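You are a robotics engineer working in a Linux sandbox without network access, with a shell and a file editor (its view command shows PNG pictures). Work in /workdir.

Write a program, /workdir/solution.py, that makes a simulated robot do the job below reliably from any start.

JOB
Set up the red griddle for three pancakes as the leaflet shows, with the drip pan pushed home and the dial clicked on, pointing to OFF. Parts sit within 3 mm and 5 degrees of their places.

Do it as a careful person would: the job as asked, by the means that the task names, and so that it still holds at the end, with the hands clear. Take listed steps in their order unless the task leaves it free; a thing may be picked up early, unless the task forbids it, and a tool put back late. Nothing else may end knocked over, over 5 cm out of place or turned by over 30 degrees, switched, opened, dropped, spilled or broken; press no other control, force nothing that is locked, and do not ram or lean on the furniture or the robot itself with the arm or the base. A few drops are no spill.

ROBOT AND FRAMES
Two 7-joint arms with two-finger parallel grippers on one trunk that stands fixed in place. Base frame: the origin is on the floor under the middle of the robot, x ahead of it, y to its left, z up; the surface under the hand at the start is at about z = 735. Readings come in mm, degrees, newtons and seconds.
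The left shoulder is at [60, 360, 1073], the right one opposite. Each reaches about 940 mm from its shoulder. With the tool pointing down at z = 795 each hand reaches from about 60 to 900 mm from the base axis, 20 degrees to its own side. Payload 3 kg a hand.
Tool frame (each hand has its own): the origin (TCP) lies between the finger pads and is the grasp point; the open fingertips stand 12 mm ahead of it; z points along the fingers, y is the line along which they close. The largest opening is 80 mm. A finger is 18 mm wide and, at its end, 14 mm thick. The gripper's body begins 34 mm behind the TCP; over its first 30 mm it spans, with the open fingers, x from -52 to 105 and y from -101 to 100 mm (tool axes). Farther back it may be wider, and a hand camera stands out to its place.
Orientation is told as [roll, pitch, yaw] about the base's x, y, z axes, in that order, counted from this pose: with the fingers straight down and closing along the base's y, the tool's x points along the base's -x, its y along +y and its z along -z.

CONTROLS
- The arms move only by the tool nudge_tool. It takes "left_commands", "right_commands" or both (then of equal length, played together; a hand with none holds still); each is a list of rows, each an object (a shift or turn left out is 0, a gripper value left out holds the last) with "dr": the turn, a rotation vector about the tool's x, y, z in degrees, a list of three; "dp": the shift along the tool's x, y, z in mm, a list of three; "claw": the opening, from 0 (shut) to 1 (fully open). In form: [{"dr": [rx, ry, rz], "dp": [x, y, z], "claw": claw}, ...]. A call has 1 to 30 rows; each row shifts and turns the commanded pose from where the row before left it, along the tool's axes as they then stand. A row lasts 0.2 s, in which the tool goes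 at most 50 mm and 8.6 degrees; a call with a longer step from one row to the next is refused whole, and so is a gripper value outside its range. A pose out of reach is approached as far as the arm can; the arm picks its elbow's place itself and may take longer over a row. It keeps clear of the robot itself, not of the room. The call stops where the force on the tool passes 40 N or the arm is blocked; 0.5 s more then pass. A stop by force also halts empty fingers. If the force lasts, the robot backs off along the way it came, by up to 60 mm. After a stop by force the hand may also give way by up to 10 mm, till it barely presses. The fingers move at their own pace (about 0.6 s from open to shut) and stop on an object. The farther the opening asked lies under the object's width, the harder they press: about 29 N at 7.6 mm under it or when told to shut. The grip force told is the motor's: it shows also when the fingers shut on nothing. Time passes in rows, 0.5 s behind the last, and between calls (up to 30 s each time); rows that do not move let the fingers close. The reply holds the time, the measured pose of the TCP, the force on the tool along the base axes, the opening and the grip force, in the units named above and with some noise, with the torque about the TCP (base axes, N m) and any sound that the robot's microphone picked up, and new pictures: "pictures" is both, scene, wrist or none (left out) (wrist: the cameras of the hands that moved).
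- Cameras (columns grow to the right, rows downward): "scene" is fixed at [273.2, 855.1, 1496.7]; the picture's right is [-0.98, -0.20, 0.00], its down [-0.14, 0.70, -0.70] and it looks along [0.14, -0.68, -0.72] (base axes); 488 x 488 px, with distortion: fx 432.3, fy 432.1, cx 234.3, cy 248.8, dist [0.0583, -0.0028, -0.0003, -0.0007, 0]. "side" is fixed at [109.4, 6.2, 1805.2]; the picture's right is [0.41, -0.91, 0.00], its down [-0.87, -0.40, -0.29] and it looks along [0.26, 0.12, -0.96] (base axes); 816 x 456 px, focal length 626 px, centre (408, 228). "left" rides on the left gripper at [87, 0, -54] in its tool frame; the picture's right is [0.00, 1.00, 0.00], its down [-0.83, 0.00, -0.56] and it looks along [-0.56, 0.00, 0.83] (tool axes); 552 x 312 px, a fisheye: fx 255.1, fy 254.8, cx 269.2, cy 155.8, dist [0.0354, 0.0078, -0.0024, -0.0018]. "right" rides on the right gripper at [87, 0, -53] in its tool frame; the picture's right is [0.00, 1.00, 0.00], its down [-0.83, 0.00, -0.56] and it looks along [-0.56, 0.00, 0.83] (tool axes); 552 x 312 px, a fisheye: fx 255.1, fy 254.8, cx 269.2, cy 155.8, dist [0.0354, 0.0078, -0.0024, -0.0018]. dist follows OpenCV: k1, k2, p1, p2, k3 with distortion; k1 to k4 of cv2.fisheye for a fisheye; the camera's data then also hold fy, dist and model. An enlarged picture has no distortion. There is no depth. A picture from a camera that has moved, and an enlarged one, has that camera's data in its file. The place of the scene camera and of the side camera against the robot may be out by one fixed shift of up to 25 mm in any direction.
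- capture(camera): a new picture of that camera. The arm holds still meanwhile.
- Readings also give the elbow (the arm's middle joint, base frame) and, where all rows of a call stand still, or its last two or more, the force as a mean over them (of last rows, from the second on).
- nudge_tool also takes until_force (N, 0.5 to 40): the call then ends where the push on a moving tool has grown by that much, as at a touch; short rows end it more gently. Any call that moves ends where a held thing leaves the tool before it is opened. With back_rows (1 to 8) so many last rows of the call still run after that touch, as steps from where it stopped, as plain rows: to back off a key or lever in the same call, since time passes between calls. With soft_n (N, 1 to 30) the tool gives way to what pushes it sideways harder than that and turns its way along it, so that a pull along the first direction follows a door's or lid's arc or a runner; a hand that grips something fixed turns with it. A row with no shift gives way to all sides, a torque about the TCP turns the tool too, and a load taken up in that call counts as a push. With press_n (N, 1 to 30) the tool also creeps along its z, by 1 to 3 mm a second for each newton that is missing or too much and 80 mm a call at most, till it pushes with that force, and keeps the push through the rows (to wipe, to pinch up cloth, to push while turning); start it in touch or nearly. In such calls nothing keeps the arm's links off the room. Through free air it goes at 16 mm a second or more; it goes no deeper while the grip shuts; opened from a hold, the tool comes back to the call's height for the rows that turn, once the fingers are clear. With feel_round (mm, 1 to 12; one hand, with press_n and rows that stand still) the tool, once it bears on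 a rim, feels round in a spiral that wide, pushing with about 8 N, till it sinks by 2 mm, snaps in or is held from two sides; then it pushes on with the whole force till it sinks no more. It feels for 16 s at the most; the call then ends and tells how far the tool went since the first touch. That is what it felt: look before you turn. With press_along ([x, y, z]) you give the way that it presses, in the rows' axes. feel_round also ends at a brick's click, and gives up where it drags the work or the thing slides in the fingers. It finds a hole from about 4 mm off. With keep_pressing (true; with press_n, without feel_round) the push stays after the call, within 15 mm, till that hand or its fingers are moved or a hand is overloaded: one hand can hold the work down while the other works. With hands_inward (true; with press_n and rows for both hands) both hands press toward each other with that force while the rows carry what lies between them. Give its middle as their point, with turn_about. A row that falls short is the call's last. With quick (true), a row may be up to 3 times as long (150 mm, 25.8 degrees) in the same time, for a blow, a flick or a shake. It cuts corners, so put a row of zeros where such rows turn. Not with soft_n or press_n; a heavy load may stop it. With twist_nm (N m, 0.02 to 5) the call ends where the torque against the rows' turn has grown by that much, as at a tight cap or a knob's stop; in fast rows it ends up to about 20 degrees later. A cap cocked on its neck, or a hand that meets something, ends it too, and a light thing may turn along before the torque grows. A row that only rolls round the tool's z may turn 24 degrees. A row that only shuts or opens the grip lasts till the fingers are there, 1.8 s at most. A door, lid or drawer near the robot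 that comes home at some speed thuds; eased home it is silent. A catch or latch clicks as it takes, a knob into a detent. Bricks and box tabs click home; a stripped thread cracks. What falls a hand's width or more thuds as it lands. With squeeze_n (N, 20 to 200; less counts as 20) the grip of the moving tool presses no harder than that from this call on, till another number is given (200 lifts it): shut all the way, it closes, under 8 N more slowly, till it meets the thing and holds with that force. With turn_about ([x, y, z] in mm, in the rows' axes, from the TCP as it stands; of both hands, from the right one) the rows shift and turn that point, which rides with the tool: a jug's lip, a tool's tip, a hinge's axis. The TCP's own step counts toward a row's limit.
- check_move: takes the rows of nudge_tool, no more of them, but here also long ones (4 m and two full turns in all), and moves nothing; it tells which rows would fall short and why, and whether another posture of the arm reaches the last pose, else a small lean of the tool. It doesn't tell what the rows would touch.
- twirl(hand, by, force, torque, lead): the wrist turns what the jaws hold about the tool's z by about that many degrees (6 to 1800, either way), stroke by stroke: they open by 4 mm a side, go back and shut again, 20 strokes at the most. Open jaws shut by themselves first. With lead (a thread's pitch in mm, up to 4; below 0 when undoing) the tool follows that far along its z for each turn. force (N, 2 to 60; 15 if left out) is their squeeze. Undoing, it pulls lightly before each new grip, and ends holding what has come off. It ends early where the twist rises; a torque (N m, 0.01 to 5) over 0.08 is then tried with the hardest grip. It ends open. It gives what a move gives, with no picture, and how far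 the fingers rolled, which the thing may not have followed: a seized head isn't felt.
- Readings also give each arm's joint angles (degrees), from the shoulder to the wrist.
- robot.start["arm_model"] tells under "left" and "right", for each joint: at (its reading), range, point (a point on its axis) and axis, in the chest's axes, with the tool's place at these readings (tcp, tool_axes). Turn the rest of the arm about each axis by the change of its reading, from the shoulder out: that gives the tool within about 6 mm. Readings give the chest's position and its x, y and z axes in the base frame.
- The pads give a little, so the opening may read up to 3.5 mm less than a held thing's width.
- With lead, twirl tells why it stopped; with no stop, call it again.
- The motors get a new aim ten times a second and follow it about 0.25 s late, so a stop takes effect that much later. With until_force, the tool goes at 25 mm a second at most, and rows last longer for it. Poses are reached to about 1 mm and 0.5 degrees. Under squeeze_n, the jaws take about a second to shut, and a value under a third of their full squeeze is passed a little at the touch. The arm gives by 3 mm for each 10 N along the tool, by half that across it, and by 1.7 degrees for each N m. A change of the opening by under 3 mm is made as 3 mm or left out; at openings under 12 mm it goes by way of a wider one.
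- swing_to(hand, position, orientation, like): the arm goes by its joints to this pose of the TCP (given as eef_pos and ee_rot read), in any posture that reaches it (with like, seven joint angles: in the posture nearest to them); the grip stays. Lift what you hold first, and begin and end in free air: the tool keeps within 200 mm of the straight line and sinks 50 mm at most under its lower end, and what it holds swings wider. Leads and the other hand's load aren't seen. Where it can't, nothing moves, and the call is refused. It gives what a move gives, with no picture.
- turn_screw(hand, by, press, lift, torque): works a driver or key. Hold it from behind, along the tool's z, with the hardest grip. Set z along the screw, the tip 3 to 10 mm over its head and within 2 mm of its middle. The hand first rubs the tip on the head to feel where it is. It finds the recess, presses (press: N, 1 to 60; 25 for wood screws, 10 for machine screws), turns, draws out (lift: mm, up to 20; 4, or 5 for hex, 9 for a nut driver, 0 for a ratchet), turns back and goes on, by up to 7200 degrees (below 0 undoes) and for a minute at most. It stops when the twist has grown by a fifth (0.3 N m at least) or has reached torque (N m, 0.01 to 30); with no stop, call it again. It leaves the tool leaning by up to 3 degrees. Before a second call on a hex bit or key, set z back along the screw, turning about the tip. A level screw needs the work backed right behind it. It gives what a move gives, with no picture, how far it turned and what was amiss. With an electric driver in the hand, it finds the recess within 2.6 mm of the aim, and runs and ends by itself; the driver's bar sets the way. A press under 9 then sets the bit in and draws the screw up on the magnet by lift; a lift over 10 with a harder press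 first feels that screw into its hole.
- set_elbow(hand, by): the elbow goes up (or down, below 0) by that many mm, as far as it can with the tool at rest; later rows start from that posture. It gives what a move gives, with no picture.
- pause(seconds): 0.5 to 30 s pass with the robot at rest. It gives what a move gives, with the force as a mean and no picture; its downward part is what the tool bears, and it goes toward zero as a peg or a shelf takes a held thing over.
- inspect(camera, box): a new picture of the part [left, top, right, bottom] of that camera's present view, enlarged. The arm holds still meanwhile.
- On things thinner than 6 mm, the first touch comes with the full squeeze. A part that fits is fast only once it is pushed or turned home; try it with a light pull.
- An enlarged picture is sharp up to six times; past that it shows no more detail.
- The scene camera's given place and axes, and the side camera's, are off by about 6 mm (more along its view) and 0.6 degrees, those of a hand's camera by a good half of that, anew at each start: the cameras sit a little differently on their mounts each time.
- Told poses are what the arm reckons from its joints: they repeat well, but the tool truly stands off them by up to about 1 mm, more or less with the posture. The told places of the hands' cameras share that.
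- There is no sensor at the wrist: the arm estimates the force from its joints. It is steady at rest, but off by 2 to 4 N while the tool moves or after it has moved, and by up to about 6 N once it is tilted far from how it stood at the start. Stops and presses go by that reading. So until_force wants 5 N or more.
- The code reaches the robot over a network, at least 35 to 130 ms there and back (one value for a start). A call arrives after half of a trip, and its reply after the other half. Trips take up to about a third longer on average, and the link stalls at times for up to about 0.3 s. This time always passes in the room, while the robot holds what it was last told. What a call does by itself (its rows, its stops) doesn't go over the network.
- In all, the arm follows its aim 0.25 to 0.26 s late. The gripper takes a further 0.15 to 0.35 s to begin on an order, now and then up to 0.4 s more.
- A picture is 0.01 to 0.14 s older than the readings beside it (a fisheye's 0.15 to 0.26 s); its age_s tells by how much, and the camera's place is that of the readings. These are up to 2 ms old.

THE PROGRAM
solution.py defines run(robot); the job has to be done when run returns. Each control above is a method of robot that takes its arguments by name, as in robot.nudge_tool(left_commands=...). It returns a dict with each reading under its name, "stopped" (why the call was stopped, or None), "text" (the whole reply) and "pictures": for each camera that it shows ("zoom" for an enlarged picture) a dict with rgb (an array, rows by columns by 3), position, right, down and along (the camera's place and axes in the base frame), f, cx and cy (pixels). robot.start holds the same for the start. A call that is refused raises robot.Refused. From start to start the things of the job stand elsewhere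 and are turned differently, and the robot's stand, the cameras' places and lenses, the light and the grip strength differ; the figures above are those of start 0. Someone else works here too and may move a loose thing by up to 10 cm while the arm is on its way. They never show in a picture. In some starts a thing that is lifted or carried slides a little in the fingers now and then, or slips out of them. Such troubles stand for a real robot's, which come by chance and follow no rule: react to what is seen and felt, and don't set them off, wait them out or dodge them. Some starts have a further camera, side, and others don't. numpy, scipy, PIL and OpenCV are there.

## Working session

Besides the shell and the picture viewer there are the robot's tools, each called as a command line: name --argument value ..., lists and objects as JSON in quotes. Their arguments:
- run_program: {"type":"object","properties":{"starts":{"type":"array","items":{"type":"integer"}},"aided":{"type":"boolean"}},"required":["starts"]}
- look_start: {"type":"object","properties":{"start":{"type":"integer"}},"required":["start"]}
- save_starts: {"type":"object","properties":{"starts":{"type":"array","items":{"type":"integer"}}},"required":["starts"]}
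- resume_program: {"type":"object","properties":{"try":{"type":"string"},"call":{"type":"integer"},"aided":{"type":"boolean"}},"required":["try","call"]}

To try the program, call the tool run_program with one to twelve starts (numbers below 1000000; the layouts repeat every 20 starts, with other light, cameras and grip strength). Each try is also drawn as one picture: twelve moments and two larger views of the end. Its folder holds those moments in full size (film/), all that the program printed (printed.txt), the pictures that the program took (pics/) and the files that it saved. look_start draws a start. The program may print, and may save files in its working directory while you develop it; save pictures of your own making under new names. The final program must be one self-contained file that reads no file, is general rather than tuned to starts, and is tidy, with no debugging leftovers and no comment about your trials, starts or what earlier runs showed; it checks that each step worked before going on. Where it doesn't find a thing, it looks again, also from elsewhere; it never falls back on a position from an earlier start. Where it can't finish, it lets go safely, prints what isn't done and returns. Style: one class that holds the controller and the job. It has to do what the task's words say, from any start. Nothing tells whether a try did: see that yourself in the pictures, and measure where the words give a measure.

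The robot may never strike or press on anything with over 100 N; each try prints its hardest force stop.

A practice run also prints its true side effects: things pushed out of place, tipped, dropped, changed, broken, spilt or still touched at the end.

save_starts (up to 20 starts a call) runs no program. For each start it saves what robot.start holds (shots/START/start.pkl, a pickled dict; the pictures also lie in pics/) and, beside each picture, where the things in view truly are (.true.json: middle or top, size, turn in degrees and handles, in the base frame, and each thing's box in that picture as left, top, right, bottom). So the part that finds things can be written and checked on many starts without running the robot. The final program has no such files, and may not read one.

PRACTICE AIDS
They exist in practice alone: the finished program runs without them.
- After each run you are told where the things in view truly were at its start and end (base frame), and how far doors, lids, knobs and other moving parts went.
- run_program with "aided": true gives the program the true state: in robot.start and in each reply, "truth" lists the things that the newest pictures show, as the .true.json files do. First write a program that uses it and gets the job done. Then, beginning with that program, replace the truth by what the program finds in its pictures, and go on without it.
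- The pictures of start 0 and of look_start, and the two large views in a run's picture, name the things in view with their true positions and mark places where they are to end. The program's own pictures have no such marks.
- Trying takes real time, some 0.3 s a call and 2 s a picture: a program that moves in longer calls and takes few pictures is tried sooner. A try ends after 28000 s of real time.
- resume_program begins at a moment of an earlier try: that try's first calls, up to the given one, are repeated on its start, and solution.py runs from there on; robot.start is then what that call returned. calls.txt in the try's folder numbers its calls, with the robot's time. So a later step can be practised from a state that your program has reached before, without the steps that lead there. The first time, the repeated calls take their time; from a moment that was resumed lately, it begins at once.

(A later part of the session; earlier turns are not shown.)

```bash
cd /workdir && cat src/00_head.py src/10_shapes.py
```

```text
"""Sets up the red pancake griddle in the order of its leaflet.

Parts are found by fitting edge models to enlarged hand-camera pictures. Each one is looked at again
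before it is gripped, measured in the fingers next to its place, set down by feel and checked afterwards.
A part that is moved or slips out is searched for again, and stood up if it has fallen over.
Lengths are mm, angles degrees, poses 4 x 4 matrices in the base frame. A part's own frame has its
origin under its middle, z up, and y toward the back of the griddle once it is in place.
"""
from types import SimpleNamespace

import cv2
import numpy as np
from scipy.optimize import least_squares
from scipy.spatial.transform import Rotation
from scipy.stats import theilslopes

HANDS = ("left", "right")
SIDE = {"left": 1, "right": -1}
DOWN = np.diag([-1.0, 1.0, -1.0, 1.0])
UP = np.array([0.0, 0.0, 1.0])
OPENING = 80.0
TABLE = 735.0
BOARD = 8.0
CELL, LAYER, PAD = 3.0, 6.0, 50
PAIRS = [(0, 0), (1, 1), (2, 2), (0, 1), (0, 2), (1, 2)]
NEVER = 1000.0
SURE = 0.62
UPSET = 22.0


def other(hand):
    return HANDS[1 - HANDS.index(hand)]


def shift(x=0.0, y=0.0, z=0.0):
    pose = np.eye(4)
    pose[:3, 3] = x, y, z
    return pose


def turn(x=0.0, y=0.0, z=0.0):
    pose = np.eye(4)
    pose[:3, :3] = cv2.Rodrigues(np.radians(np.array([x, y, z], float)))[0]
    return pose


def carry(pose, points):
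    return np.asarray(points, float) @ pose[:3, :3].T + pose[:3, 3]


def inverse(pose):
    back = np.eye(4)
    back[:3, :3] = pose[:3, :3].T
    back[:3, 3] = -pose[:3, :3].T @ pose[:3, 3]
    return back


def rotvec(pose):
    return Rotation.from_matrix(pose[:3, :3]).as_rotvec(degrees=True)


def length(vector):
    return np.linalg.norm(vector, axis=-1)


def wrap(angle):
    return (angle + 180.0) % 360.0 - 180.0


def heading(pose):
    """The turn about the vertical that is left when the pose's lean is taken out."""
    return np.degrees(np.arctan2(pose[1, 0] - pose[0, 1], pose[0, 0] + pose[1, 1]))


def lean(pose):
    return np.degrees(np.arccos(np.clip(pose[2, 2], -1, 1)))


def displaced(pose, step, pivot):
    """The pose shifted by step[:3] and turned by step[3:] about a point, all in base axes."""
    return shift(*(pivot + step[:3])) @ turn(*step[3:6]) @ shift(*-pivot) @ pose


def levelled(pose):
    return shift(*pose[:3, 3]) @ turn(z=heading(pose))


def raised(pose, level):
    return shift(z=max(0.0, level - pose[2, 3])) @ pose


def angle_between(a, b):
    return np.degrees(np.arccos(np.clip(((a[:3, :3] * b[:3, :3]).sum() - 1) / 2, -1, 1)))


# An edge is a list of rows: point, tangent, way to the darker side (zero if unknown), 1 for a thin dark line,
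# and the side from which it has to be seen (zero for any).
def line(a, b, darker=(0, 0, 0), thin=0, facing=(0, 0, 0), step=5.0):
    a, b = np.array(a, float), np.array(b, float)
    count = max(3, int(length(b - a) / step))
    points = a + (np.arange(count)[:, None] + 0.5) / count * (b - a)
    return np.c_[points, np.tile([*(b - a) / length(b - a), *darker, thin, *facing], (count, 1))]


def circle(radius, z, darker=0, facing=0, x=0.0, y=0.0, count=48):
    """darker and facing are -1 for the inside and 1 for the outside."""
    angle = (np.arange(count) + 0.5) * 2 * np.pi / count
    out = np.c_[np.cos(angle), np.sin(angle), np.zeros(count)]
    return np.c_[out * radius + [x, y, z], np.cross(UP, out), out * darker, np.zeros(count), out * facing]


def frame(half_x, half_y, z, darker=0, facing=0, y=0.0, corner=5.0, step=5.0):
    """The four sides of a level rectangle, without its corners."""
    sides = []
    for out in np.array([(0, -1, 0), (0, 1, 0), (-1, 0, 0), (1, 0, 0)]):
        middle = out * (half_x, half_y, 0) + (0, y, z)
        along = np.cross(UP, out) * (half_x - corner, half_y - corner, 0)
        sides.append(line(middle - along, middle + along, out * darker, facing=out * facing, step=step))
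    return np.vstack(sides)


def silhouette(low, high, darker, eye):
    """The edges that a box shows against what is behind it; darker is 1 if the box is the darker."""
    middle, half = np.add(high, low) / 2, np.subtract(high, low) / 2
    sides = []
    for along in np.eye(3)[half > 3]:
        a, b = np.roll(along, 1), np.roll(along, 2)
        for p, q in ((a, b), (a, -b), (-a, b), (-a, -b)):
            point, reach = middle + (p + q) * half, along * (half - 2)
            if ((eye - point) @ p > 0) != ((eye - point) @ q > 0):
                sides.append(line(point - reach, point + reach, -darker * (p + q), step=3))
    return sides


def block(low, high, step=6.0):
    """Points on the faces of a box."""
    axes = [np.linspace(a, b, int((b - a) / step) + 2) for a, b in zip(low, high)]
    points = np.stack(np.meshgrid(*axes), -1).reshape(-1, 3)
    return points[((points == low) | (points == high)).any(1)]


def lathe(*profile):
    """Points on a round surface through the pairs of radius and height."""
    levels = np.vstack([np.linspace(a, b, int(length(np.subtract(b, a)) / 6) + 2) for a, b in zip(profile, profile[1:])])
    return np.vstack([circle(radius, z, count=int(radius * 1.2) + 1)[:, :3] for radius, z in levels])


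def grip(at, opening, width, slant=0.0, cost=0.0, shut=0.0, back=0.0):
    """A way to hold a part. The fingers close along the y of the pose at, with the camera at its -x; slant leans the hand
    to that side. They go from opening toward shut and should stop at width."""
    return SimpleNamespace(pose=at @ turn(y=-slant) @ DOWN @ shift(z=-back), opening=opening, width=width, cost=cost, shut=shut)


def all_round(at, opening, width, shut=0.0):
    """Grips with the fingertips from every side of the line along which they close, for a part that has fallen over."""
    return [grip(at, opening, width, slant, shut=shut, back=5) for slant in range(0, 360, 10)]


def shape(edges, cloud, pivot, boxes=(), tubes=(), outlines=(), blocks=(), dark=(), mark=None, typical=0.8, yaw_step=0,
          tilts=(), grips=(), turning=(), keyed=False, reversible=False):
    """boxes (low, high) and tubes (radius, low, high, closed) hide what is behind them. outlines (radius, low, high,
    darker) and blocks (low, high, darker) have edges that depend on the view. dark are points that look nearly black,
    mark the edges to spot it by, typical the share of its edges that pictures show. yaw_step is 0 if its edges are
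    round. tilts are the ways it may lie after a fall, and turning the grips for those. A keyed part has to face one way."""
    cloud = np.vstack(cloud)
    low, high = cloud.min(0), cloud.max(0)
    spins = [turn(z=spin) for spin in range(0, 360, 360 if yaw_step else 15)]
    flipped = [shift(z=high[2]) @ turn(x=180) @ spin for spin in spins if reversible]
    return SimpleNamespace(edges=np.vstack(edges), cloud=cloud, pivot=pivot * UP, boxes=np.reshape(boxes, (-1, 2, 3)).astype(float),
                           tubes=tubes, outlines=outlines, blocks=blocks, dark=np.reshape(dark, (-1, 3)), mark=mark,
                           typical=typical, yaw_step=yaw_step, tilts=tilts, grips=grips, keyed=keyed,
                           turning=[way for way in turning if gap(way.pose, gripper(way.opening), cloud) > 1],
                           spins=spins[:1] if keyed else spins, symmetries=spins + flipped,
                           bounds=np.array([[low, high]]), centre=(low + high) / 2, size=length(high - low))


def thing(kind, pose, place=None):
    """place is the pose in the griddle's frame once the thing belongs to it; pushed tells that a hand has put it there."""
    return SimpleNamespace(kind=kind, pose=pose, place=place, pushed=False, in_hand=None, grip=None, lost=False)


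def plan_of(cost, part, hand=None, grip=None, spin=None, place=None, spot=None):
    """The part, seen as turned by spin, is gripped and taken to a place in the griddle's frame or to a spot on the table."""
    return SimpleNamespace(cost=cost, part=part, hand=hand, grip=grip, spin=spin, place=place, spot=spot)


def centre(item):
    return carry(item.pose, SHAPES[item.kind].centre)


def surface(item):
    return carry(item.pose, SHAPES[item.kind].cloud)


def on_table(item):
    return surface(item)[:, 2].min() < TABLE + BOARD + 7


def alike(a, b):
    """Whether two sightings of one kind of part are about the same."""
    model = SHAPES[a.kind]
    return length(centre(a) - centre(b)) < 20 and min(angle_between(a.pose @ spin, b.pose) for spin in model.symmetries) < 40


def standing(kind, pose):
    """The pose moved so that the part's middle is over the origin and its lowest point at height 0."""
    model = SHAPES[kind]
    return shift(*-carry(pose, model.centre)[:2], -carry(pose, model.cloud)[:, 2].min()) @ pose


def hover(part, way, room):
    """The pose of a grip, raised till the fingertips are so far over the part's top."""
    pose = part.pose @ way.pose
    return shift(z=surface(part)[:, 2].max() + room - lowest(pose, gripper(way.opening)[5:]).min()) @ pose


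def landing(kind, in_hand, opening):
    """The most upright pose in which a part that is held like this can stand with the hand clear of the table."""
    hanging = DOWN @ in_hand
    axis = np.cross(hanging[:3, 2], UP)
    for angle in np.linspace(lean(hanging), 0, int(lean(hanging) / 4) + 2):
        pose = standing(kind, turn(*axis * angle / (length(axis) + 1e-9)) @ hanging)
        heights = lowest(pose @ inverse(in_hand), gripper(opening))
        if heights[:5].min() > BOARD + 4 and heights.min() > 1:
            break
    return pose


def gripper(width):
    """The hand as boxes in its tool frame: the body, the box on its back, the camera, the wrist and two fingers."""
    boxes = [[(-26, -101, -100), (26, 101, -34)], [(-52, -21, -82), (-25, 21, -47)], [(25, -8, -90), (75, 8, -58)],
             [(72, -22, -76), (106, 22, -38)], [(-46, -46, -260), (46, 46, -100)]]
    for half, inner, outer, low, high in ((12, 15, 26, -36, -26), (11, 9, 25, -26, -16), (10, 4, 19, -16, -7), (9, 0, 14, -7, 12)):
        for s in (-1, 1):
            ys = sorted((s * (width / 2 + inner), s * (width / 2 + outer)))
            boxes.append([(-half, ys[0], low), (half, ys[1], high)])
    return np.array(boxes, float)


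def gap(pose, boxes, cloud):
    """The least distance between boxes at a pose and points, up to 30 mm."""
    local = carry(inverse(pose), cloud)
    local = local[((local > boxes[:, 0].min(0) - 30) & (local < boxes[:, 1].max(0) + 30)).all(1)]
    outside = np.maximum(boxes[:, :1] - local, local - boxes[:, 1:])
    return (length(np.maximum(outside, 0)) + np.minimum(outside.max(2), 0)).min(initial=30.0)


def lowest(pose, boxes):
    return (boxes * pose[2, :3]).min(1).sum(1) + pose[2, 3]


def crosses(start, end, boxes, tubes=()):
    """Which of the rays from the points start to the point end pass through a box or a tube's wall."""
    way = end - start
    way = np.where(abs(way) < 1e-9, 1e-9, way)
    limits = (boxes[:, :, None] - start) / way
    enter, leave = limits.min(1).max(2), limits.max(1).min(2)
    hit = ((enter < leave) & (leave > 0) & (enter < 1)).any(0)
    a, b, c = (way[:, :2] ** 2).sum(1), (way[:, :2] * start[:, :2]).sum(1), (start[:, :2] ** 2).sum(1)
    for radius, low, high, closed in tubes:
        root = b * b - a * (c - radius ** 2)
        near, far = ((-b + s * np.sqrt(np.maximum(root, 0))) / a for s in (-1, 1))
        first, last = np.sort([(low - start[:, 2]) / way[:, 2], (high - start[:, 2]) / way[:, 2]], axis=0)
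        first = np.maximum(first, 0)
        if closed:
            hit |= (root > 0) & (np.maximum(near, first) < np.minimum(far, last))
        else:
            hit |= (root > 0) & (((near > first) & (near < last)) | ((far > first) & (far < last)))
    return hit


RECESS = shift(0, 31, 46.2)
SEATS = [shift(x, -5, 5) for x in (-86, 0, 86)]
SLOT = shift(-70, -66.3, 8.8)
SHAFT = shift(99.7, -58, 48.5)
LEVEL = (5, 5, 0.3, 0.02, 0.02, 3)

SHAPES = {
    "griddle": shape(
        [line((-113, 31 + 29 * row, 46.2), (113, 31 + 29 * row, 46.2), thin=1, step=8) for row in (-1, 0, 1)]
        + [line((115 * s, 31 - 2 * s, 46.2), (115 * s, 31 - 27 * s, 46.2), thin=1, step=3) for s in (-1, 1)]
        + [frame(132.2, 47.2, 46.2, 1, y=31, corner=2), frame(135.8, 50.8, 52, -1, y=31), frame(143.1, 57.6, 52, y=31, corner=10),
           line((-133, -88, 46), (133, -88, 46)), line((-155, -66, 46), (-155, 66, 46)), line((155, -66, 46), (155, 66, 46)),
           circle(4.6, 46, x=33.5, y=-56, count=12), circle(9, 47.5, -1, x=99.7, y=-58, count=20)],
        [block((-155, -88, 0), (155, 88, 46), 9), frame(140, 54, 52, y=31, corner=0)[:, :3], carry(SHAFT, lathe((3, 0), (3, 12)))], 46,
        boxes=[[(-154, -87, 0), (154, 87, 45.5)], [(-142, -26, 45), (142, -20, 51.6)], [(-142, 82, 45), (142, 88, 51.6)],
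               [(-142, -20, 45), (-136, 82, 51.6)], [(136, -20, 45), (142, 82, 51.6)]], typical=0.9, yaw_step=4),
    "leaflet": shape(
        [line((-200, 0, 4), (200, 0, 4), step=12)] + [line((210 * s, 3, 9), (210 * s, 90, 159), step=12) for s in (-1, 1)],
        [line((-210, 0.58 * z, z + 4), (210, 0.58 * z, z + 4), step=12)[:, :3] for z in range(0, 265, 10)], 4),
    "plate": shape(
        [frame(135, 50, 5, 0, -1, step=7), frame(135, 50, 0, 0, 1, step=7),
         line((-125, 48.7, 29.7), (125, 48.7, 29.7), (0, -1, 0), facing=(0, -1, 0), step=8),
         line((-125, 45, 5), (125, 45, 5), (0, 1, 0), facing=(0, -1, 0), step=8)]
        + [circle(radius, z, darker, facing, seat[0, 3], seat[1, 3], 28) for seat in SEATS
           for radius, z, darker, facing in ((34.6, 9, 1, 1), (34.6, 5, -1, 1), (33, 9, -1, -1), (31.8, 5, 1, -1))],
        [block((-135, -50, 0), (135, 50, 5), 9), block((-131, 45, 5), (131, 49, 30))], 5,
        boxes=[[(-134.5, -49.5, 0.3), (134.5, 49.5, 4.7)], [(-130, 45.5, 4), (130, 48.3, 29.3)]],
        dark=[(x, y, 5) for x in range(-120, 121, 40) for y in (-40, 0, 36)], yaw_step=4, keyed=True,
        tilts=[turn(x, y) for x in range(-24, 25, 12) for y in range(-14, 15, 7)],
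        grips=[grip(shift(x, 47, 23) @ turn(z=yaw), 20, 4.5, cost=abs(x) / 30) for x in (0, -30, 30) for yaw in (0, 180)],
        turning=[way for yaw in (0, 180) for way in all_round(shift(0, 47, 20) @ turn(z=yaw), 20, 4.5)]),
    "ring": shape(
        [circle(29.9, 40, -1), circle(30.9, 40, 0, -1), circle(29.9, 0, 0, -1), circle(30.9, 0, 0, 1)],
        [lathe((31, 0), (31, 40))], 30, tubes=[(30.4, 0.3, 39.6, False)], outlines=[(30.9, 2, 38, 0)], typical=0.66,
        tilts=[turn(x) for x in (30, 60, 90)], reversible=True,
        grips=[grip(shift(0, 0, 38), 77, 61.5, slant, abs(slant) / 20) for slant in (0, -15, 15, -25)]
        + [grip(shift(0, 30.4 * s, 40), 18, 2.5, slant, 1.5 + abs(slant) / 20) for s in (-1, 1) for slant in (0, -20)],
        turning=all_round(shift(z=31), 77, 61.5)),
    "collar": shape(
        [circle(28, 52, -1), circle(28.5, 52, 0, -1), circle(28, 0, 0, -1), circle(28.5, 0, 0, 1)],
        [lathe((28.5, 0), (28.5, 52))], 40, tubes=[(28.25, 0.2, 51.7, False)], outlines=[(28.5, 2, 50, 0)], typical=0.84,
        tilts=[turn(x) for x in (30, 60, 90)], reversible=True,
        grips=[grip(shift(0, 28.2 * s, 54), 18, 2.2, slant, abs(slant) / 15) for s in (-1, 1) for slant in (0, -15)],
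        turning=all_round(shift(z=41), 74, 51, shut=49)),
    "cover": shape(
        [circle(37.4, 0), circle(37.5, 3.5, 0, -1), circle(11, 88.4, -1, -1, count=40), circle(11, 78, -1, 1, count=40)],
        [lathe((39, 0), (39, 52), (34, 62), (22, 69), (11, 71), (11, 90), (0, 90))], 84,
        tubes=[(10.5, 78.5, 88, True)], outlines=[(39, 4, 48, 0), (11, 79, 87, -1)], dark=circle(4, 90, count=4)[:, :3],
        mark=np.vstack([circle(11, 88.4, count=40), circle(11, 82, count=24)]), typical=0.68,
        tilts=[turn(x) for x in (30, 60, 90, 115)],
        grips=[grip(shift(z=85), 46, 21.5, slant, abs(slant) / 15) for slant in (0, -15)],
        turning=all_round(shift(z=84), 46, 21.5)),
    "pan": shape(
        [line((29.4 * s, -18, 16), (29.4 * s, 41, 16), step=4) for s in (-1, 1)] + [line((-25, 45.4, 16), (25, 45.4, 16), step=4)],
        [block((-30, -22, 0), (30, 46, 16)), block((-35, -25, 0), (35, -22, 22)), block((-13, -46, 3), (13, -26, 19))], 16,
        boxes=[[(-34.5, -24.8, 0.9), (34.5, -22.4, 21.6)], [(-12.4, -45.2, 3.4), (12.4, -24, 18.6)], [(-29, -22, 0.5), (29, 45, 15)]],
        blocks=[((-34.9, -25.2, 0.5), (34.9, -22, 22), 1), ((-12.8, -45.6, 3), (12.8, -26, 19), 1)],
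        dark=[(x, y, z) for x in (-7, 7) for y in (-40, -32) for z in (3, 19)], typical=0.72, yaw_step=10, keyed=True,
        tilts=[turn(x) for x in (-30, 30, -150, 150, 180)] + [turn(y=y) for y in (-30, 30, -90, 90, -150, 150)],
        grips=[grip(shift(0, -37.5, 16.5) @ turn(z=90), 44, 26, slant, slant / 30) for slant in (0, 10)],
        turning=[way for s in (-1, 1) for z in (7, 15) for way in all_round(shift(0, -37, z) @ turn(z=90 * s), 44, 26)]
        + [way for s in (-1, 1) for way in all_round(shift(0, -38, 11) @ turn(x=90 * s), 36, 17)]),
    "dial": shape(
        [circle(16.2, 0, 0, 1, count=32), circle(16.2, 2.6, count=32), circle(13.4, 3.3, -1, 1, count=32),
         circle(13.4, 16.9, count=32), circle(12.2, 18.2, 0, 1, count=32)],
        [lathe((16, 0), (13, 18), (0, 18))], 14, tubes=[(12.8, 0, 16.3, True), (15.6, 0.2, 2.3, True)], outlines=[(13.4, 4, 16, 0)],
        dark=[(0, y, 18.6) for y in (3, 6, 9)], typical=0.66, keyed=True, tilts=[turn(x) for x in (40, 100, 140, 180)],
        grips=[grip(shift(z=17) @ turn(z=yaw), 46, 28, slant) for yaw in range(0, 360, 15) for slant in (0, 10)],
        turning=[way for z in (3, 13) for way in all_round(shift(z=z), 50, 29.5)]),
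}
KIT = {"plate": 1, "ring": 3, "collar": 3, "cover": 3, "pan": 1, "dial": 1}

# The leaflet's steps, each row of seats from its far end so that nothing is carried over what is already in place.
STEPS = ([("plate", RECESS)] + [("ring", RECESS @ seat) for seat in SEATS[::-1]]
         + [(kind, RECESS @ seat) for kind in ("collar", "cover") for seat in SEATS] + [("pan", SLOT), ("dial", SHAFT)])


def way_in(route, base=None, touch=6, past=1.5, mouth=0.0, feel=0, presses=(), askew=25, braced=False):
    """How a part goes in. route are offsets from its place: it is measured at the first, along with the part base that it
    has to fit into, and goes by feel from the last, aiming past its place until the force touch. Nearer than mouth it
    has entered; if not, it may feel round by so many mm. presses are the forces that are tried until it snaps home.
    It is gripped anew if it sits more than askew in the fingers. If braced, the other hand holds the griddle for it."""
    route = np.array(route, float)
    return SimpleNamespace(route=route, ahead=-route[-1] / length(route[-1]), base=base, touch=touch, past=past,
                           mouth=mouth, feel=feel, presses=presses, askew=askew, braced=braced)


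WAYS = {
    "plate": way_in([(0, -70, 45), (0, 0, 16)], touch=7, mouth=3.5, feel=5),
    "ring": way_in([(0, 0, 14)], "plate", mouth=2.5, feel=3),
    "collar": way_in([(0, 0, 48)], "ring", past=-0.5),
    "cover": way_in([(0, 0, 60)], past=1.0),
    "pan": way_in([(0, -45, 70), (0, -80, 70), (0, -80, 0)], touch=30, past=4, mouth=65.5, askew=12, braced=True),
    "dial": way_in([(0, 0, 22)], past=0, mouth=9, feel=4, presses=(30, 36), askew=12),
}

# Where, in the griddle's frame, a part may be set down for a while: in front of it and on the two boards.
SPOTS = [(x, -165) for x in (0, 55, -55, 110, -110)] + [(x, y) for x in (-350, -270, 270, 350) for y in (-110, -20)]

# The fingertips of the free hand while it holds the griddle down, clear of the covers, the controls and the other hand.
BRACES = {"left": shift(-149, 40, 46) @ turn(y=-45) @ turn(z=135) @ DOWN,
          "right": shift(70, -74, 46) @ turn(z=-30) @ turn(y=38) @ turn(z=255) @ DOWN}
```

```bash
cd /workdir && cat src/20_arm.py src/30_camera.py
```

```text
class GriddleJob:
    def __init__(self, robot):
        self.robot = robot
        self.reading = dict(robot.start)
        self.stopped = None
        self.heard = ""
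        self.rng = np.random.default_rng(0)
        self.griddle = None
        self.things = []
        self.ghosts = []
        self.barred = []
        self.vain_searches = 0
        self.working = HANDS[0]
        self.bracing = None
        self.held = {hand: None for hand in HANDS}
        self.mount = {hand: inverse(self.tool(hand)) @ self.told_camera(robot.start["pictures"][hand]) for hand in HANDS}
        self.mount_error = {hand: np.eye(4) for hand in HANDS}
        self.shoulder = {hand: np.add(robot.start["chest position"], robot.start["arm_model"][hand]["point"][0])
                         for hand in HANDS}

    # ------------------------------------------------------------------ arms

    def call(self, control, **arguments):
        reply = getattr(self.robot, control)(**arguments)
        self.reading.update(reply)
        self.heard += " ".join(row for row in reply["text"].splitlines() if row.startswith("heard"))
        return reply

    def tool(self, hand):
        pose = shift(*self.reading[hand + "_eef_pos"])
        pose[:3, :3] = Rotation.from_euler("xyz", self.reading[hand + "_ee_rot"], degrees=True).as_matrix()
        return pose @ DOWN

    def width(self, hand):
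        return self.reading[hand + "_grip_width"]

    def bearing(self, hand, pose):
        offset = pose[:3, 3] - self.shoulder[hand]
        return np.degrees(np.arctan2(offset[1], offset[0]))

    def wrist_yaw(self, hand, pose):
        """The tool's yaw, counted through the range of the last joint rather than across its gap."""
        middle = self.bearing(hand, pose) - 45 * SIDE[hand]
        return middle + wrap(heading(pose @ DOWN) - middle)

    def strain(self, hand, pose):
        """0 for a pose that the arm takes with its elbow up and room to spare, 1 or more at its limits."""
        flange = pose[:3, 3] - 207 * pose[:3, 2] - self.shoulder[hand]
        across = flange - (flange @ pose[:3, 2]) * pose[:3, 2]
        wrist = flange - 88 * across / length(across)
        twist = abs(self.wrist_yaw(hand, pose) - self.bearing(hand, pose) + 45 * SIDE[hand])
        return max(0.0, (length(wrist) - 640) / 70, (340 - length(wrist[:2])) / 110, (twist - 125) / 35)

    def path(self, hand, start, goal, step, sweep=8.0):
        """Poses along a straight line, with lean and yaw changing evenly, at most step mm and sweep degrees apart."""
        yaws = [self.wrist_yaw(hand, pose) for pose in (start, goal)]
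        leans = [rotvec(pose @ DOWN @ turn(z=-yaw)) for pose, yaw in zip((start, goal), yaws)]
        way = goal[:3, 3] - start[:3, 3]
        count = int(max(length(way) / step, (abs(yaws[1] - yaws[0]) + length(leans[1] - leans[0])) / sweep)) + 1
        return [shift(*(start[:3, 3] + t * way)) @ turn(*(leans[0] + t * (leans[1] - leans[0])))
                @ turn(z=yaws[0] + t * (yaws[1] - yaws[0])) @ DOWN for t in np.arange(1, count + 1) / count]

    def trace(self, hand, stops, step, sweep=8.0):
        return stops[:1] + [pose for a, b in zip(stops, stops[1:]) for pose in self.path(hand, a, b, step, sweep)]

    def rows(self, hand, stops, step, sweep=8.0):
        poses = self.trace(hand, stops, step, sweep)
        steps = [inverse(a) @ b for a, b in zip(poses, poses[1:])]
        return [{"dp": s[:3, 3].tolist(), "dr": rotvec(s).tolist()} for s in steps]

    def crossing(self, hand, start, goal, level):
        """The stops of a way at a level from over one pose to over another, bent away from the shoulder if need be."""
        poses = self.trace(hand, [raised(start, level), raised(goal, level)], 30)
        spokes = np.array([pose[:2, 3] - self.shoulder[hand][:2] for pose in poses])
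        radii = length(spokes)
        nearest = radii.argmin()
        lack = min(radii[0], radii[-1], 450) - radii[nearest]
        bend = [shift(*spokes[nearest] * lack / radii[nearest]) @ poses[nearest]] if lack > 10 else []
        return [poses[0], *bend, poses[-1]]

    def nudge(self, hand, rows, **options):
        for first in range(0, len(rows), 30):
            self.stopped = self.call("nudge_tool", **{hand + "_commands": rows[first:first + 30]}, **options)["stopped"]
            if self.stopped:
                break
        if part := self.held[hand]:
            part.pose = self.tool(hand) @ part.in_hand
            part.lost |= "left the tool" in (self.stopped or "")

    def miss(self, hand, goal):
        return length((self.tool(hand) - goal)[:3, 3]), angle_between(self.tool(hand), goal)

    def reached(self, hand, goal):
        distance, angle = self.miss(hand, goal)
        return not self.stopped and distance < 8 and angle < 3

    def move(self, hand, *goals, step=45.0, rest=0, **options):
        """Goes through the goals on straight lines, and rests for so many rows."""
        self.nudge(hand, self.rows(hand, [self.tool(hand), *goals], step) + [{} for _ in range(rest)], **options)

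    def set_opening(self, hand, opening):
        self.nudge(hand, [{"claw": opening / OPENING}, {}, {}])

    def can_follow(self, hand, *legs):
        """Whether the arm, from its present posture, could cross to each list of poses in turn and go through it."""
        stops = [self.tool(hand)]
        for leg in legs:
            stops += self.crossing(hand, stops[-1], leg[0], leg[0][2, 3]) + leg[1:]
        try:
            return "every row is in reach" in self.robot.check_move(**{hand + "_commands": self.rows(hand, stops, 600, 70)})["text"]
        except self.robot.Refused:
            return False

    def swing(self, hand, pose):
        """Takes the empty hand high over a pose, with the arm in a posture like the one that it began in.
        It sweeps wide, so it is done only from high up."""
        self.move(hand, raised(self.tool(hand), TABLE + 330))
        if self.tool(hand)[2, 3] < TABLE + 260:
            return False
        pose = raised(pose, TABLE + 330) @ DOWN
        try:
            self.call("swing_to", hand=hand, position=pose[:3, 3].tolist(), like=self.robot.start[hand + "_joint angles"],
                      orientation=Rotation.from_matrix(pose[:3, :3]).as_euler("xyz", degrees=True).tolist())
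        except self.robot.Refused:
            return False
        return True

    def twisted(self, hand):
        return abs(self.reading[hand + "_joint angles"][2]) > 70

    def park(self, hand):
        """Takes the empty hand up and out of the other's way."""
        home = shift(540, 700 * SIDE[hand], TABLE + 330) @ DOWN
        if self.miss(hand, home)[0] > 20:
            self.move(hand, *self.crossing(hand, self.tool(hand), home, TABLE + 300))
        if self.miss(hand, home)[0] > 20 or self.twisted(hand):
            self.swing(hand, home)

    def use(self, hand):
        self.working = hand
        self.park(other(hand))

    # ------------------------------------------------------------------ pictures

    @staticmethod
    def told_camera(picture):
        pose = shift(*picture["position"])
        pose[:3, :3] = Rotation.from_matrix(np.c_[picture["right"], picture["down"], picture["along"]]).as_matrix()
        return pose

    def camera(self, view):
        return view.told @ self.mount_error[view.hand]

    def project(self, view, points):
        """Pixels of base-frame points, and the mm that one pixel spans at each."""
        local = carry(inverse(self.camera(view)), points)
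        scale = np.maximum(local[..., 2], 1.0) / view.f
        return local[..., :2] / scale[..., None] + view.centre, scale

    def picture(self, hand, target=None, size=None):
        """An enlarged picture, about size mm wide, of a point; without one, of all that fits."""
        lens = self.robot.start["pictures"][hand]
        rows, columns = lens["rgb"].shape[:2]
        half, centre = rows // 2 - 1, np.array([lens["cx"], lens["cy"]])
        if target is not None:
            local = carry(inverse(self.tool(hand) @ self.mount[hand]), target)
            off_axis = np.arctan2(length(local[:2]), local[2])
            centre = centre + lens["f"] * off_axis * local[:2] / max(length(local[:2]), 1e-6)
            half = int(np.clip(lens["f"] * np.arctan(size / 2 / length(local)), columns / 12, half))
        u, v = np.clip(centre, half, [columns - 1 - half, rows - 1 - half]).astype(int).tolist()
        zoom = self.call("inspect", camera=hand, box=[u - half, v - half, u + half, v + half])["pictures"]["zoom"]
        return SimpleNamespace(hand=hand, tool=self.tool(hand), width=self.width(hand), told=self.told_camera(zoom),
                               f=zoom["f"], centre=np.array([zoom["cx"], zoom["cy"]]), rgb=zoom["rgb"], cache={})

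    def viewpoint(self, hand, target, distance, yaw, slant):
        """The tool pose from which the camera sees the target along its axis, slant off the vertical."""
        mount = self.mount[hand]
        pitch = np.degrees(np.arccos(mount[2, 2])) - slant
        pose = turn(z=yaw) @ turn(y=pitch) @ DOWN
        return shift(*(target - carry(pose @ mount, (0, 0, distance)))) @ pose

    @staticmethod
    def slopes(view, blur):
        """The colour gradients of a picture at one blur, and the size of those that are only grain."""
        if blur not in view.cache:
            image = cv2.GaussianBlur(np.sqrt(view.rgb.astype(np.float32) / 255), (0, 0), blur)
            dx, dy = (cv2.Sobel(image, cv2.CV_32F, k, 1 - k, scale=blur / 8) for k in (1, 0))
            grain = np.percentile(np.sqrt((dx[::4, ::4] ** 2 + dy[::4, ::4] ** 2).sum(2)), 30)
            view.cache[blur] = dx, dy, 2 * float(grain) + 0.002
        return view.cache[blur]

    def directions(self, view, spread):
        """Per pixel, the doubled angle of the edges within spread pixels, as a vector whose length is their certainty."""
        if ("directions", spread) not in view.cache:
            dx, dy, grain = self.slopes(view, 1.0)
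            xx, yy, xy = (dx * dx).sum(2), (dy * dy).sum(2), (dx * dy).sum(2)
            field = np.dstack([xx - yy, 2 * xy, xx + yy]) / np.sqrt(xx + yy + grain ** 2)[..., None]
            field = cv2.GaussianBlur(field, (0, 0), spread)
            view.cache["directions", spread] = field[..., :2] / (field[..., 2:] + grain)
        return view.cache["directions", spread]

    @staticmethod
    def sample(image, pixels):
        flat = pixels.reshape(-1, 2).astype(np.float32)
        padded = np.resize(flat, (len(flat) // 1024 + 1, 1024, 2))
        values = cv2.remap(image, padded, None, cv2.INTER_LINEAR, borderMode=cv2.BORDER_REPLICATE)
        return values.reshape(-1, *image.shape[2:])[:len(flat)].reshape(*pixels.shape[:-1], *image.shape[2:])

    def in_sight(self, view, points, others=()):
        """Which points are in the picture and hidden neither by the fingers nor by other things."""
        pixels, _ = self.project(view, points)
        seen = ((pixels > 4) & (pixels < len(view.rgb) - 5)).all(1)
        eye = self.camera(view)[:3, 3]
        solids = [(view.tool, gripper(view.width)[5:] + [[-1], [1]], ())]
        for pose, boxes, tubes in solids + [(item.pose, SHAPES[item.kind].boxes, SHAPES[item.kind].tubes) for item in others]:
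            back = inverse(pose)
            seen[seen] = ~crosses(carry(back, points[seen]), carry(back, eye), boxes, tubes)
        return seen

    @staticmethod
    def outline(kind, eye):
        """The rows of a shape's edges that an eye in its frame can see."""
        model = SHAPES[kind]
        rows = [model.edges]
        for radius, low, high, darker in model.outlines:
            if length(eye[:2]) > 1.3 * radius:
                for s in (-1, 1):
                    angle = np.arctan2(eye[1], eye[0]) + s * np.arccos(radius / length(eye[:2]))
                    out = np.array([np.cos(angle), np.sin(angle), 0])
                    rows.append(line(radius * out + low * UP, radius * out + high * UP, darker * out, step=(high - low) / 9))
        rows = np.vstack(rows + [side for solid in model.blocks for side in silhouette(*solid, eye)])
        rows = rows[((eye - rows[:, :3]) * rows[:, 10:]).sum(1) >= 0]
        return rows[~crosses(rows[:, :3], eye, model.boxes, model.tubes)]

    def edges(self, view, kind, pose, others=()):
        rows = self.outline(kind, carry(inverse(pose), self.camera(view)[:3, 3]))
        return rows[self.in_sight(view, carry(pose, rows[:, :3]), others)]

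    def normals(self, view, points, tangents):
        pixels, scale = self.project(view, points)
        along = self.project(view, points + 0.1 * tangents)[0] - pixels
        along /= length(along)[..., None] + 1e-12
        return pixels, np.stack([-along[..., 1], along[..., 0]], -1), scale

    # ------------------------------------------------------------------ fitting

    def match(self, view, rows, pose, reach):
        """For each row of edges, the nearby edge in the picture: its pixel, the normal and its strength (0 to 1)."""
        points = carry(pose, rows[:, :3])
        pixels, normal, scale = self.normals(view, points, rows[:, 3:6] @ pose[:3, :3].T)
        darker = self.project(view, points + 0.1 * rows[:, 6:9] @ pose[:3, :3].T)[0] - pixels
        sign = np.where(length(rows[:, 6:9]) > 0, -np.sign((darker * normal).sum(1)), 0)[:, None]
        span = max(2.0, reach / np.median(scale))
        blur = 1.0 if span < 12 else 2.0
        dx, dy, grain = self.slopes(view, blur)
        offsets = np.linspace(-span, span, int(np.clip(4 * span / blur, 12, 80)) // 2 * 2 + 1)
        across = pixels[:, None] + offsets[:, None] * normal[:, None]
        tangent = np.c_[normal[:, 1], -normal[:, 0]]
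        spots = across + np.array([-2.0, 0, 2.0])[:, None, None, None] * blur * tangent[:, None]
        gx, gy = self.sample(dx, spots).mean(0), self.sample(dy, spots).mean(0)
        over = gx * normal[:, None, :1] + gy * normal[:, None, 1:]
        aslant = gx * tangent[:, None, :1] + gy * tangent[:, None, 1:]
        response = np.maximum(length(over) - 1.5 * length(aslant), 0) * (sign * over.sum(2) >= 0)
        valley = np.gradient(over.mean(2), offsets, axis=1) * 3 * blur
        response = np.where(rows[:, 9:10] > 0, np.maximum(valley, 0), response)
        left, mid, right = response[:, :-2], response[:, 1:-1], response[:, 2:]
        merit = np.sqrt(mid) * ((mid > left) & (mid >= right)) * np.exp(-0.7 * (offsets[1:-1] / span) ** 2)
        index = np.arange(len(rows)), merit.argmax(1)
        fraction = 0.5 * (left - right)[index] / np.minimum((left - 2 * mid + right)[index], -1e-9)
        found = offsets[1:-1][index[1]] + np.clip(fraction, -1, 1) * (offsets[1] - offsets[0])
        strength = (merit[index] > 0) * mid[index] ** 2 / (mid[index] ** 2 + grain ** 2)
        return pixels + found[:, None] * normal, normal, strength

    def fit(self, kind, pose, views, reach=3.0, doubt=(5, 5, 5, 5, 5, 5), others=(), calibrate=False):
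        """Moves a shape onto its edges in the views. doubt says how far the first pose may be off along and about
        the base axes. With calibrate, the camera's mount is fitted too. Returns the pose and the share of edges found."""
        hand = views[0].hand
        stiffness = 1 / np.square([*doubt, 3, 3, 3, 0.4, 0.4, 0.4])
        total = np.zeros(12)
        free = 12 if calibrate else 6
        share = 0.0
        for reach in np.geomspace(reach, 0.7, 5):
            matches = [(view, rows, *self.match(view, rows, pose, reach))
                       for view, rows in ((view, self.edges(view, kind, pose, others)) for view in views) if len(rows) > 5]
            if not matches:
                return pose, 0.0
            for _ in range(4):
                pivot = carry(pose, SHAPES[kind].pivot)
                jacobians, errors, weights, hits = [], [], [], []
                for view, rows, goal, normal, strength in matches:
                    camera = self.camera(view)
                    points = carry(pose, rows[:, :3])
                    local = carry(inverse(camera), points)
                    pixels, scale = self.project(view, points)
                    error = ((pixels - goal) * normal).sum(1) * scale
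                    pull = np.c_[normal, -(normal * local[:, :2]).sum(1) / local[:, 2]]
                    in_base = pull @ camera[:3, :3].T
                    jacobians.append(np.c_[in_base, np.radians(np.cross(points - pivot, in_base)),
                                           -pull, -np.radians(np.cross(local, pull))])
                    noise = np.hypot(scale, 0.25)
                    errors.append(error)
                    weights.append(strength / noise ** 2 / (1 + (error / np.maximum(0.3 * reach, 0.6 * noise)) ** 2) ** 2 / 4)
                    hits.append(strength * (abs(error) < 0.4 + noise))
                jacobian, error, weight = np.vstack(jacobians)[:, :free], np.concatenate(errors), np.concatenate(weights)
                step = -np.linalg.solve(jacobian.T * weight @ jacobian + np.diag(stiffness[:free]),
                                        jacobian.T @ (weight * error) + (stiffness * total)[:free])
                total[:free] += step
                pose = displaced(pose, step, pivot)
                if calibrate:
                    self.mount_error[hand] = self.mount_error[hand] @ shift(*step[6:9]) @ turn(*step[9:])
                share = float(np.concatenate(hits).mean())
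        return pose, share

    def agreement(self, view, rows, poses, blur):
        """For each pose and row, how well the picture's edges within about blur mm run along the row (-1 to 1)."""
        turns = poses[:, :3, :3].transpose(0, 2, 1)
        pixels, normal, scale = self.normals(view, rows[:, :3] @ turns + poses[:, None, :3, 3], rows[:, 3:6] @ turns)
        spread = float(2.0 ** np.clip(np.round(np.log2(blur / np.median(scale))), 0, 4))
        field = self.sample(self.directions(view, spread), pixels)
        return field[..., 0] * (normal[..., 0] ** 2 - normal[..., 1] ** 2) + field[..., 1] * 2 * normal[..., 0] * normal[..., 1]

    def search(self, kind, pose, views, doubt, others=(), rounds=6, count=160):
        """Tries poses at random round the given one, ever closer to the best. Returns that and its agreement."""
        doubt = np.array(doubt, float)
        pivot = carry(pose, SHAPES[kind].pivot)
        seen = [(view, rows[::len(rows) // 70 + 1]) for view, rows in
                ((view, self.edges(view, kind, pose, others)) for view in views) if len(rows) > 10]
        if not seen:
            return pose, 0.0
        mean, cover = np.zeros(6), np.diag(doubt ** 2)
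        for blur in np.geomspace(max(doubt[0] / 2, 1.0), 0.8, rounds):
            steps = self.rng.multivariate_normal(mean, cover, count, method="cholesky")
            steps[0] = mean
            poses = np.tile(pose, (count, 1, 1))
            turns = Rotation.from_rotvec(steps[:, 3:], degrees=True).as_matrix()
            poses[:, :3, :3] = turns @ pose[:3, :3]
            poses[:, :3, 3] = turns @ (pose[:3, 3] - pivot) + pivot + steps[:, :3]
            scores = np.hstack([self.agreement(view, rows, poses, blur) for view, rows in seen]).mean(1)
            best = np.argsort(0.004 * ((steps / doubt) ** 2).sum(1) - scores)[:count // 10]
            mean, cover = steps[best].mean(0), 1.2 * np.cov(steps[best].T) + 0.15 * cover
        return poses[best[0]], float(scores[best[0]])

    def brightness(self, views, part):
        """How bright a part's dark points are, as a share of the light parts of their pictures; 0 if none is in sight."""
        points, shares = carry(part.pose, SHAPES[part.kind].dark), []
        for view in views:
            pixels = self.project(view, points[self.in_sight(view, points, [part])])[0]
            if len(pixels):
                shares += list(self.sample(view.rgb, pixels).max(1) / np.percentile(view.rgb[::8, ::8].max(2), 85))
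        return np.median(shares) if shares else 0.0

    def shade(self, views, points):
        return sum(self.sample(view.rgb, self.project(view, points)[0]).mean(-1) for view in views)

    def pointing(self, pose, views):
        """The pose of the dial turned to the way that the dark strip on its top is seen to run."""
        radii, across = np.arange(0, 8.1, 0.5), np.linspace(-3, 3, 41)
        strip = np.stack(np.meshgrid(across, radii, [18.6]), -1)[:, :, 0]
        turns = [pose @ turn(z=angle) for angle in range(0, 360, 3)]
        pose = turns[self.shade(views, np.array([carry(turned, strip[8:, 20]) for turned in turns])).mean(1).argmin()]
        for _ in range(2):
            shade = self.shade(views, carry(pose, strip))
            dark = np.maximum((shade.min(1) + np.percentile(shade, 75))[:, None] / 2 - shade, 1e-3)
            pose = pose @ turn(z=-np.degrees(np.arctan(theilslopes(dark @ across / dark.sum(1), radii)[0])))
        return pose

    def recognise(self, kind, guess, views, doubt, others=(), count=160):
        """Searches and fits a shape near a pose. Its merit is about 1 where the thing is there, and under SURE if not."""
        model = SHAPES[kind]
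        pose, share = self.fit(kind, self.search(kind, guess, views, doubt, others, count=count)[0], views, 2.0, doubt, others)
        if not model.yaw_step:
            pose = pose @ turn(z=-heading(inverse(guess) @ pose))
        if kind == "dial" and lean(pose) < UPSET:
            pose = self.pointing(pose, views)
        part = thing(kind, pose)
        sunk = TABLE - surface(part)[:, 2].min()
        pale = self.brightness(views, part) if len(model.dark) and (kind != "dial" or lean(pose) < UPSET) else 0.0
        return pose, share / model.typical - 0.05 * max(0.0, sunk - 3) - max(0.0, pale - 0.75)

    def recognise_resting(self, kind, guess, views, doubt, others=(), count=160):
        """As recognise, for a part that is more likely to stand level than to lean a little."""
        pose, merit = self.recognise(kind, guess, views, doubt, others, count)
        level = [self.recognise(kind, levelled(start), views, (1.5, 1.5, 1, 0.2, 0.2, 1), others)
                 for start in (pose, guess) if lean(start) < 7 and merit > 0.4]
        return max([(pose, merit)] + level, key=lambda found: found[1] + 0.1 * (lean(found[0]) < 1))
```

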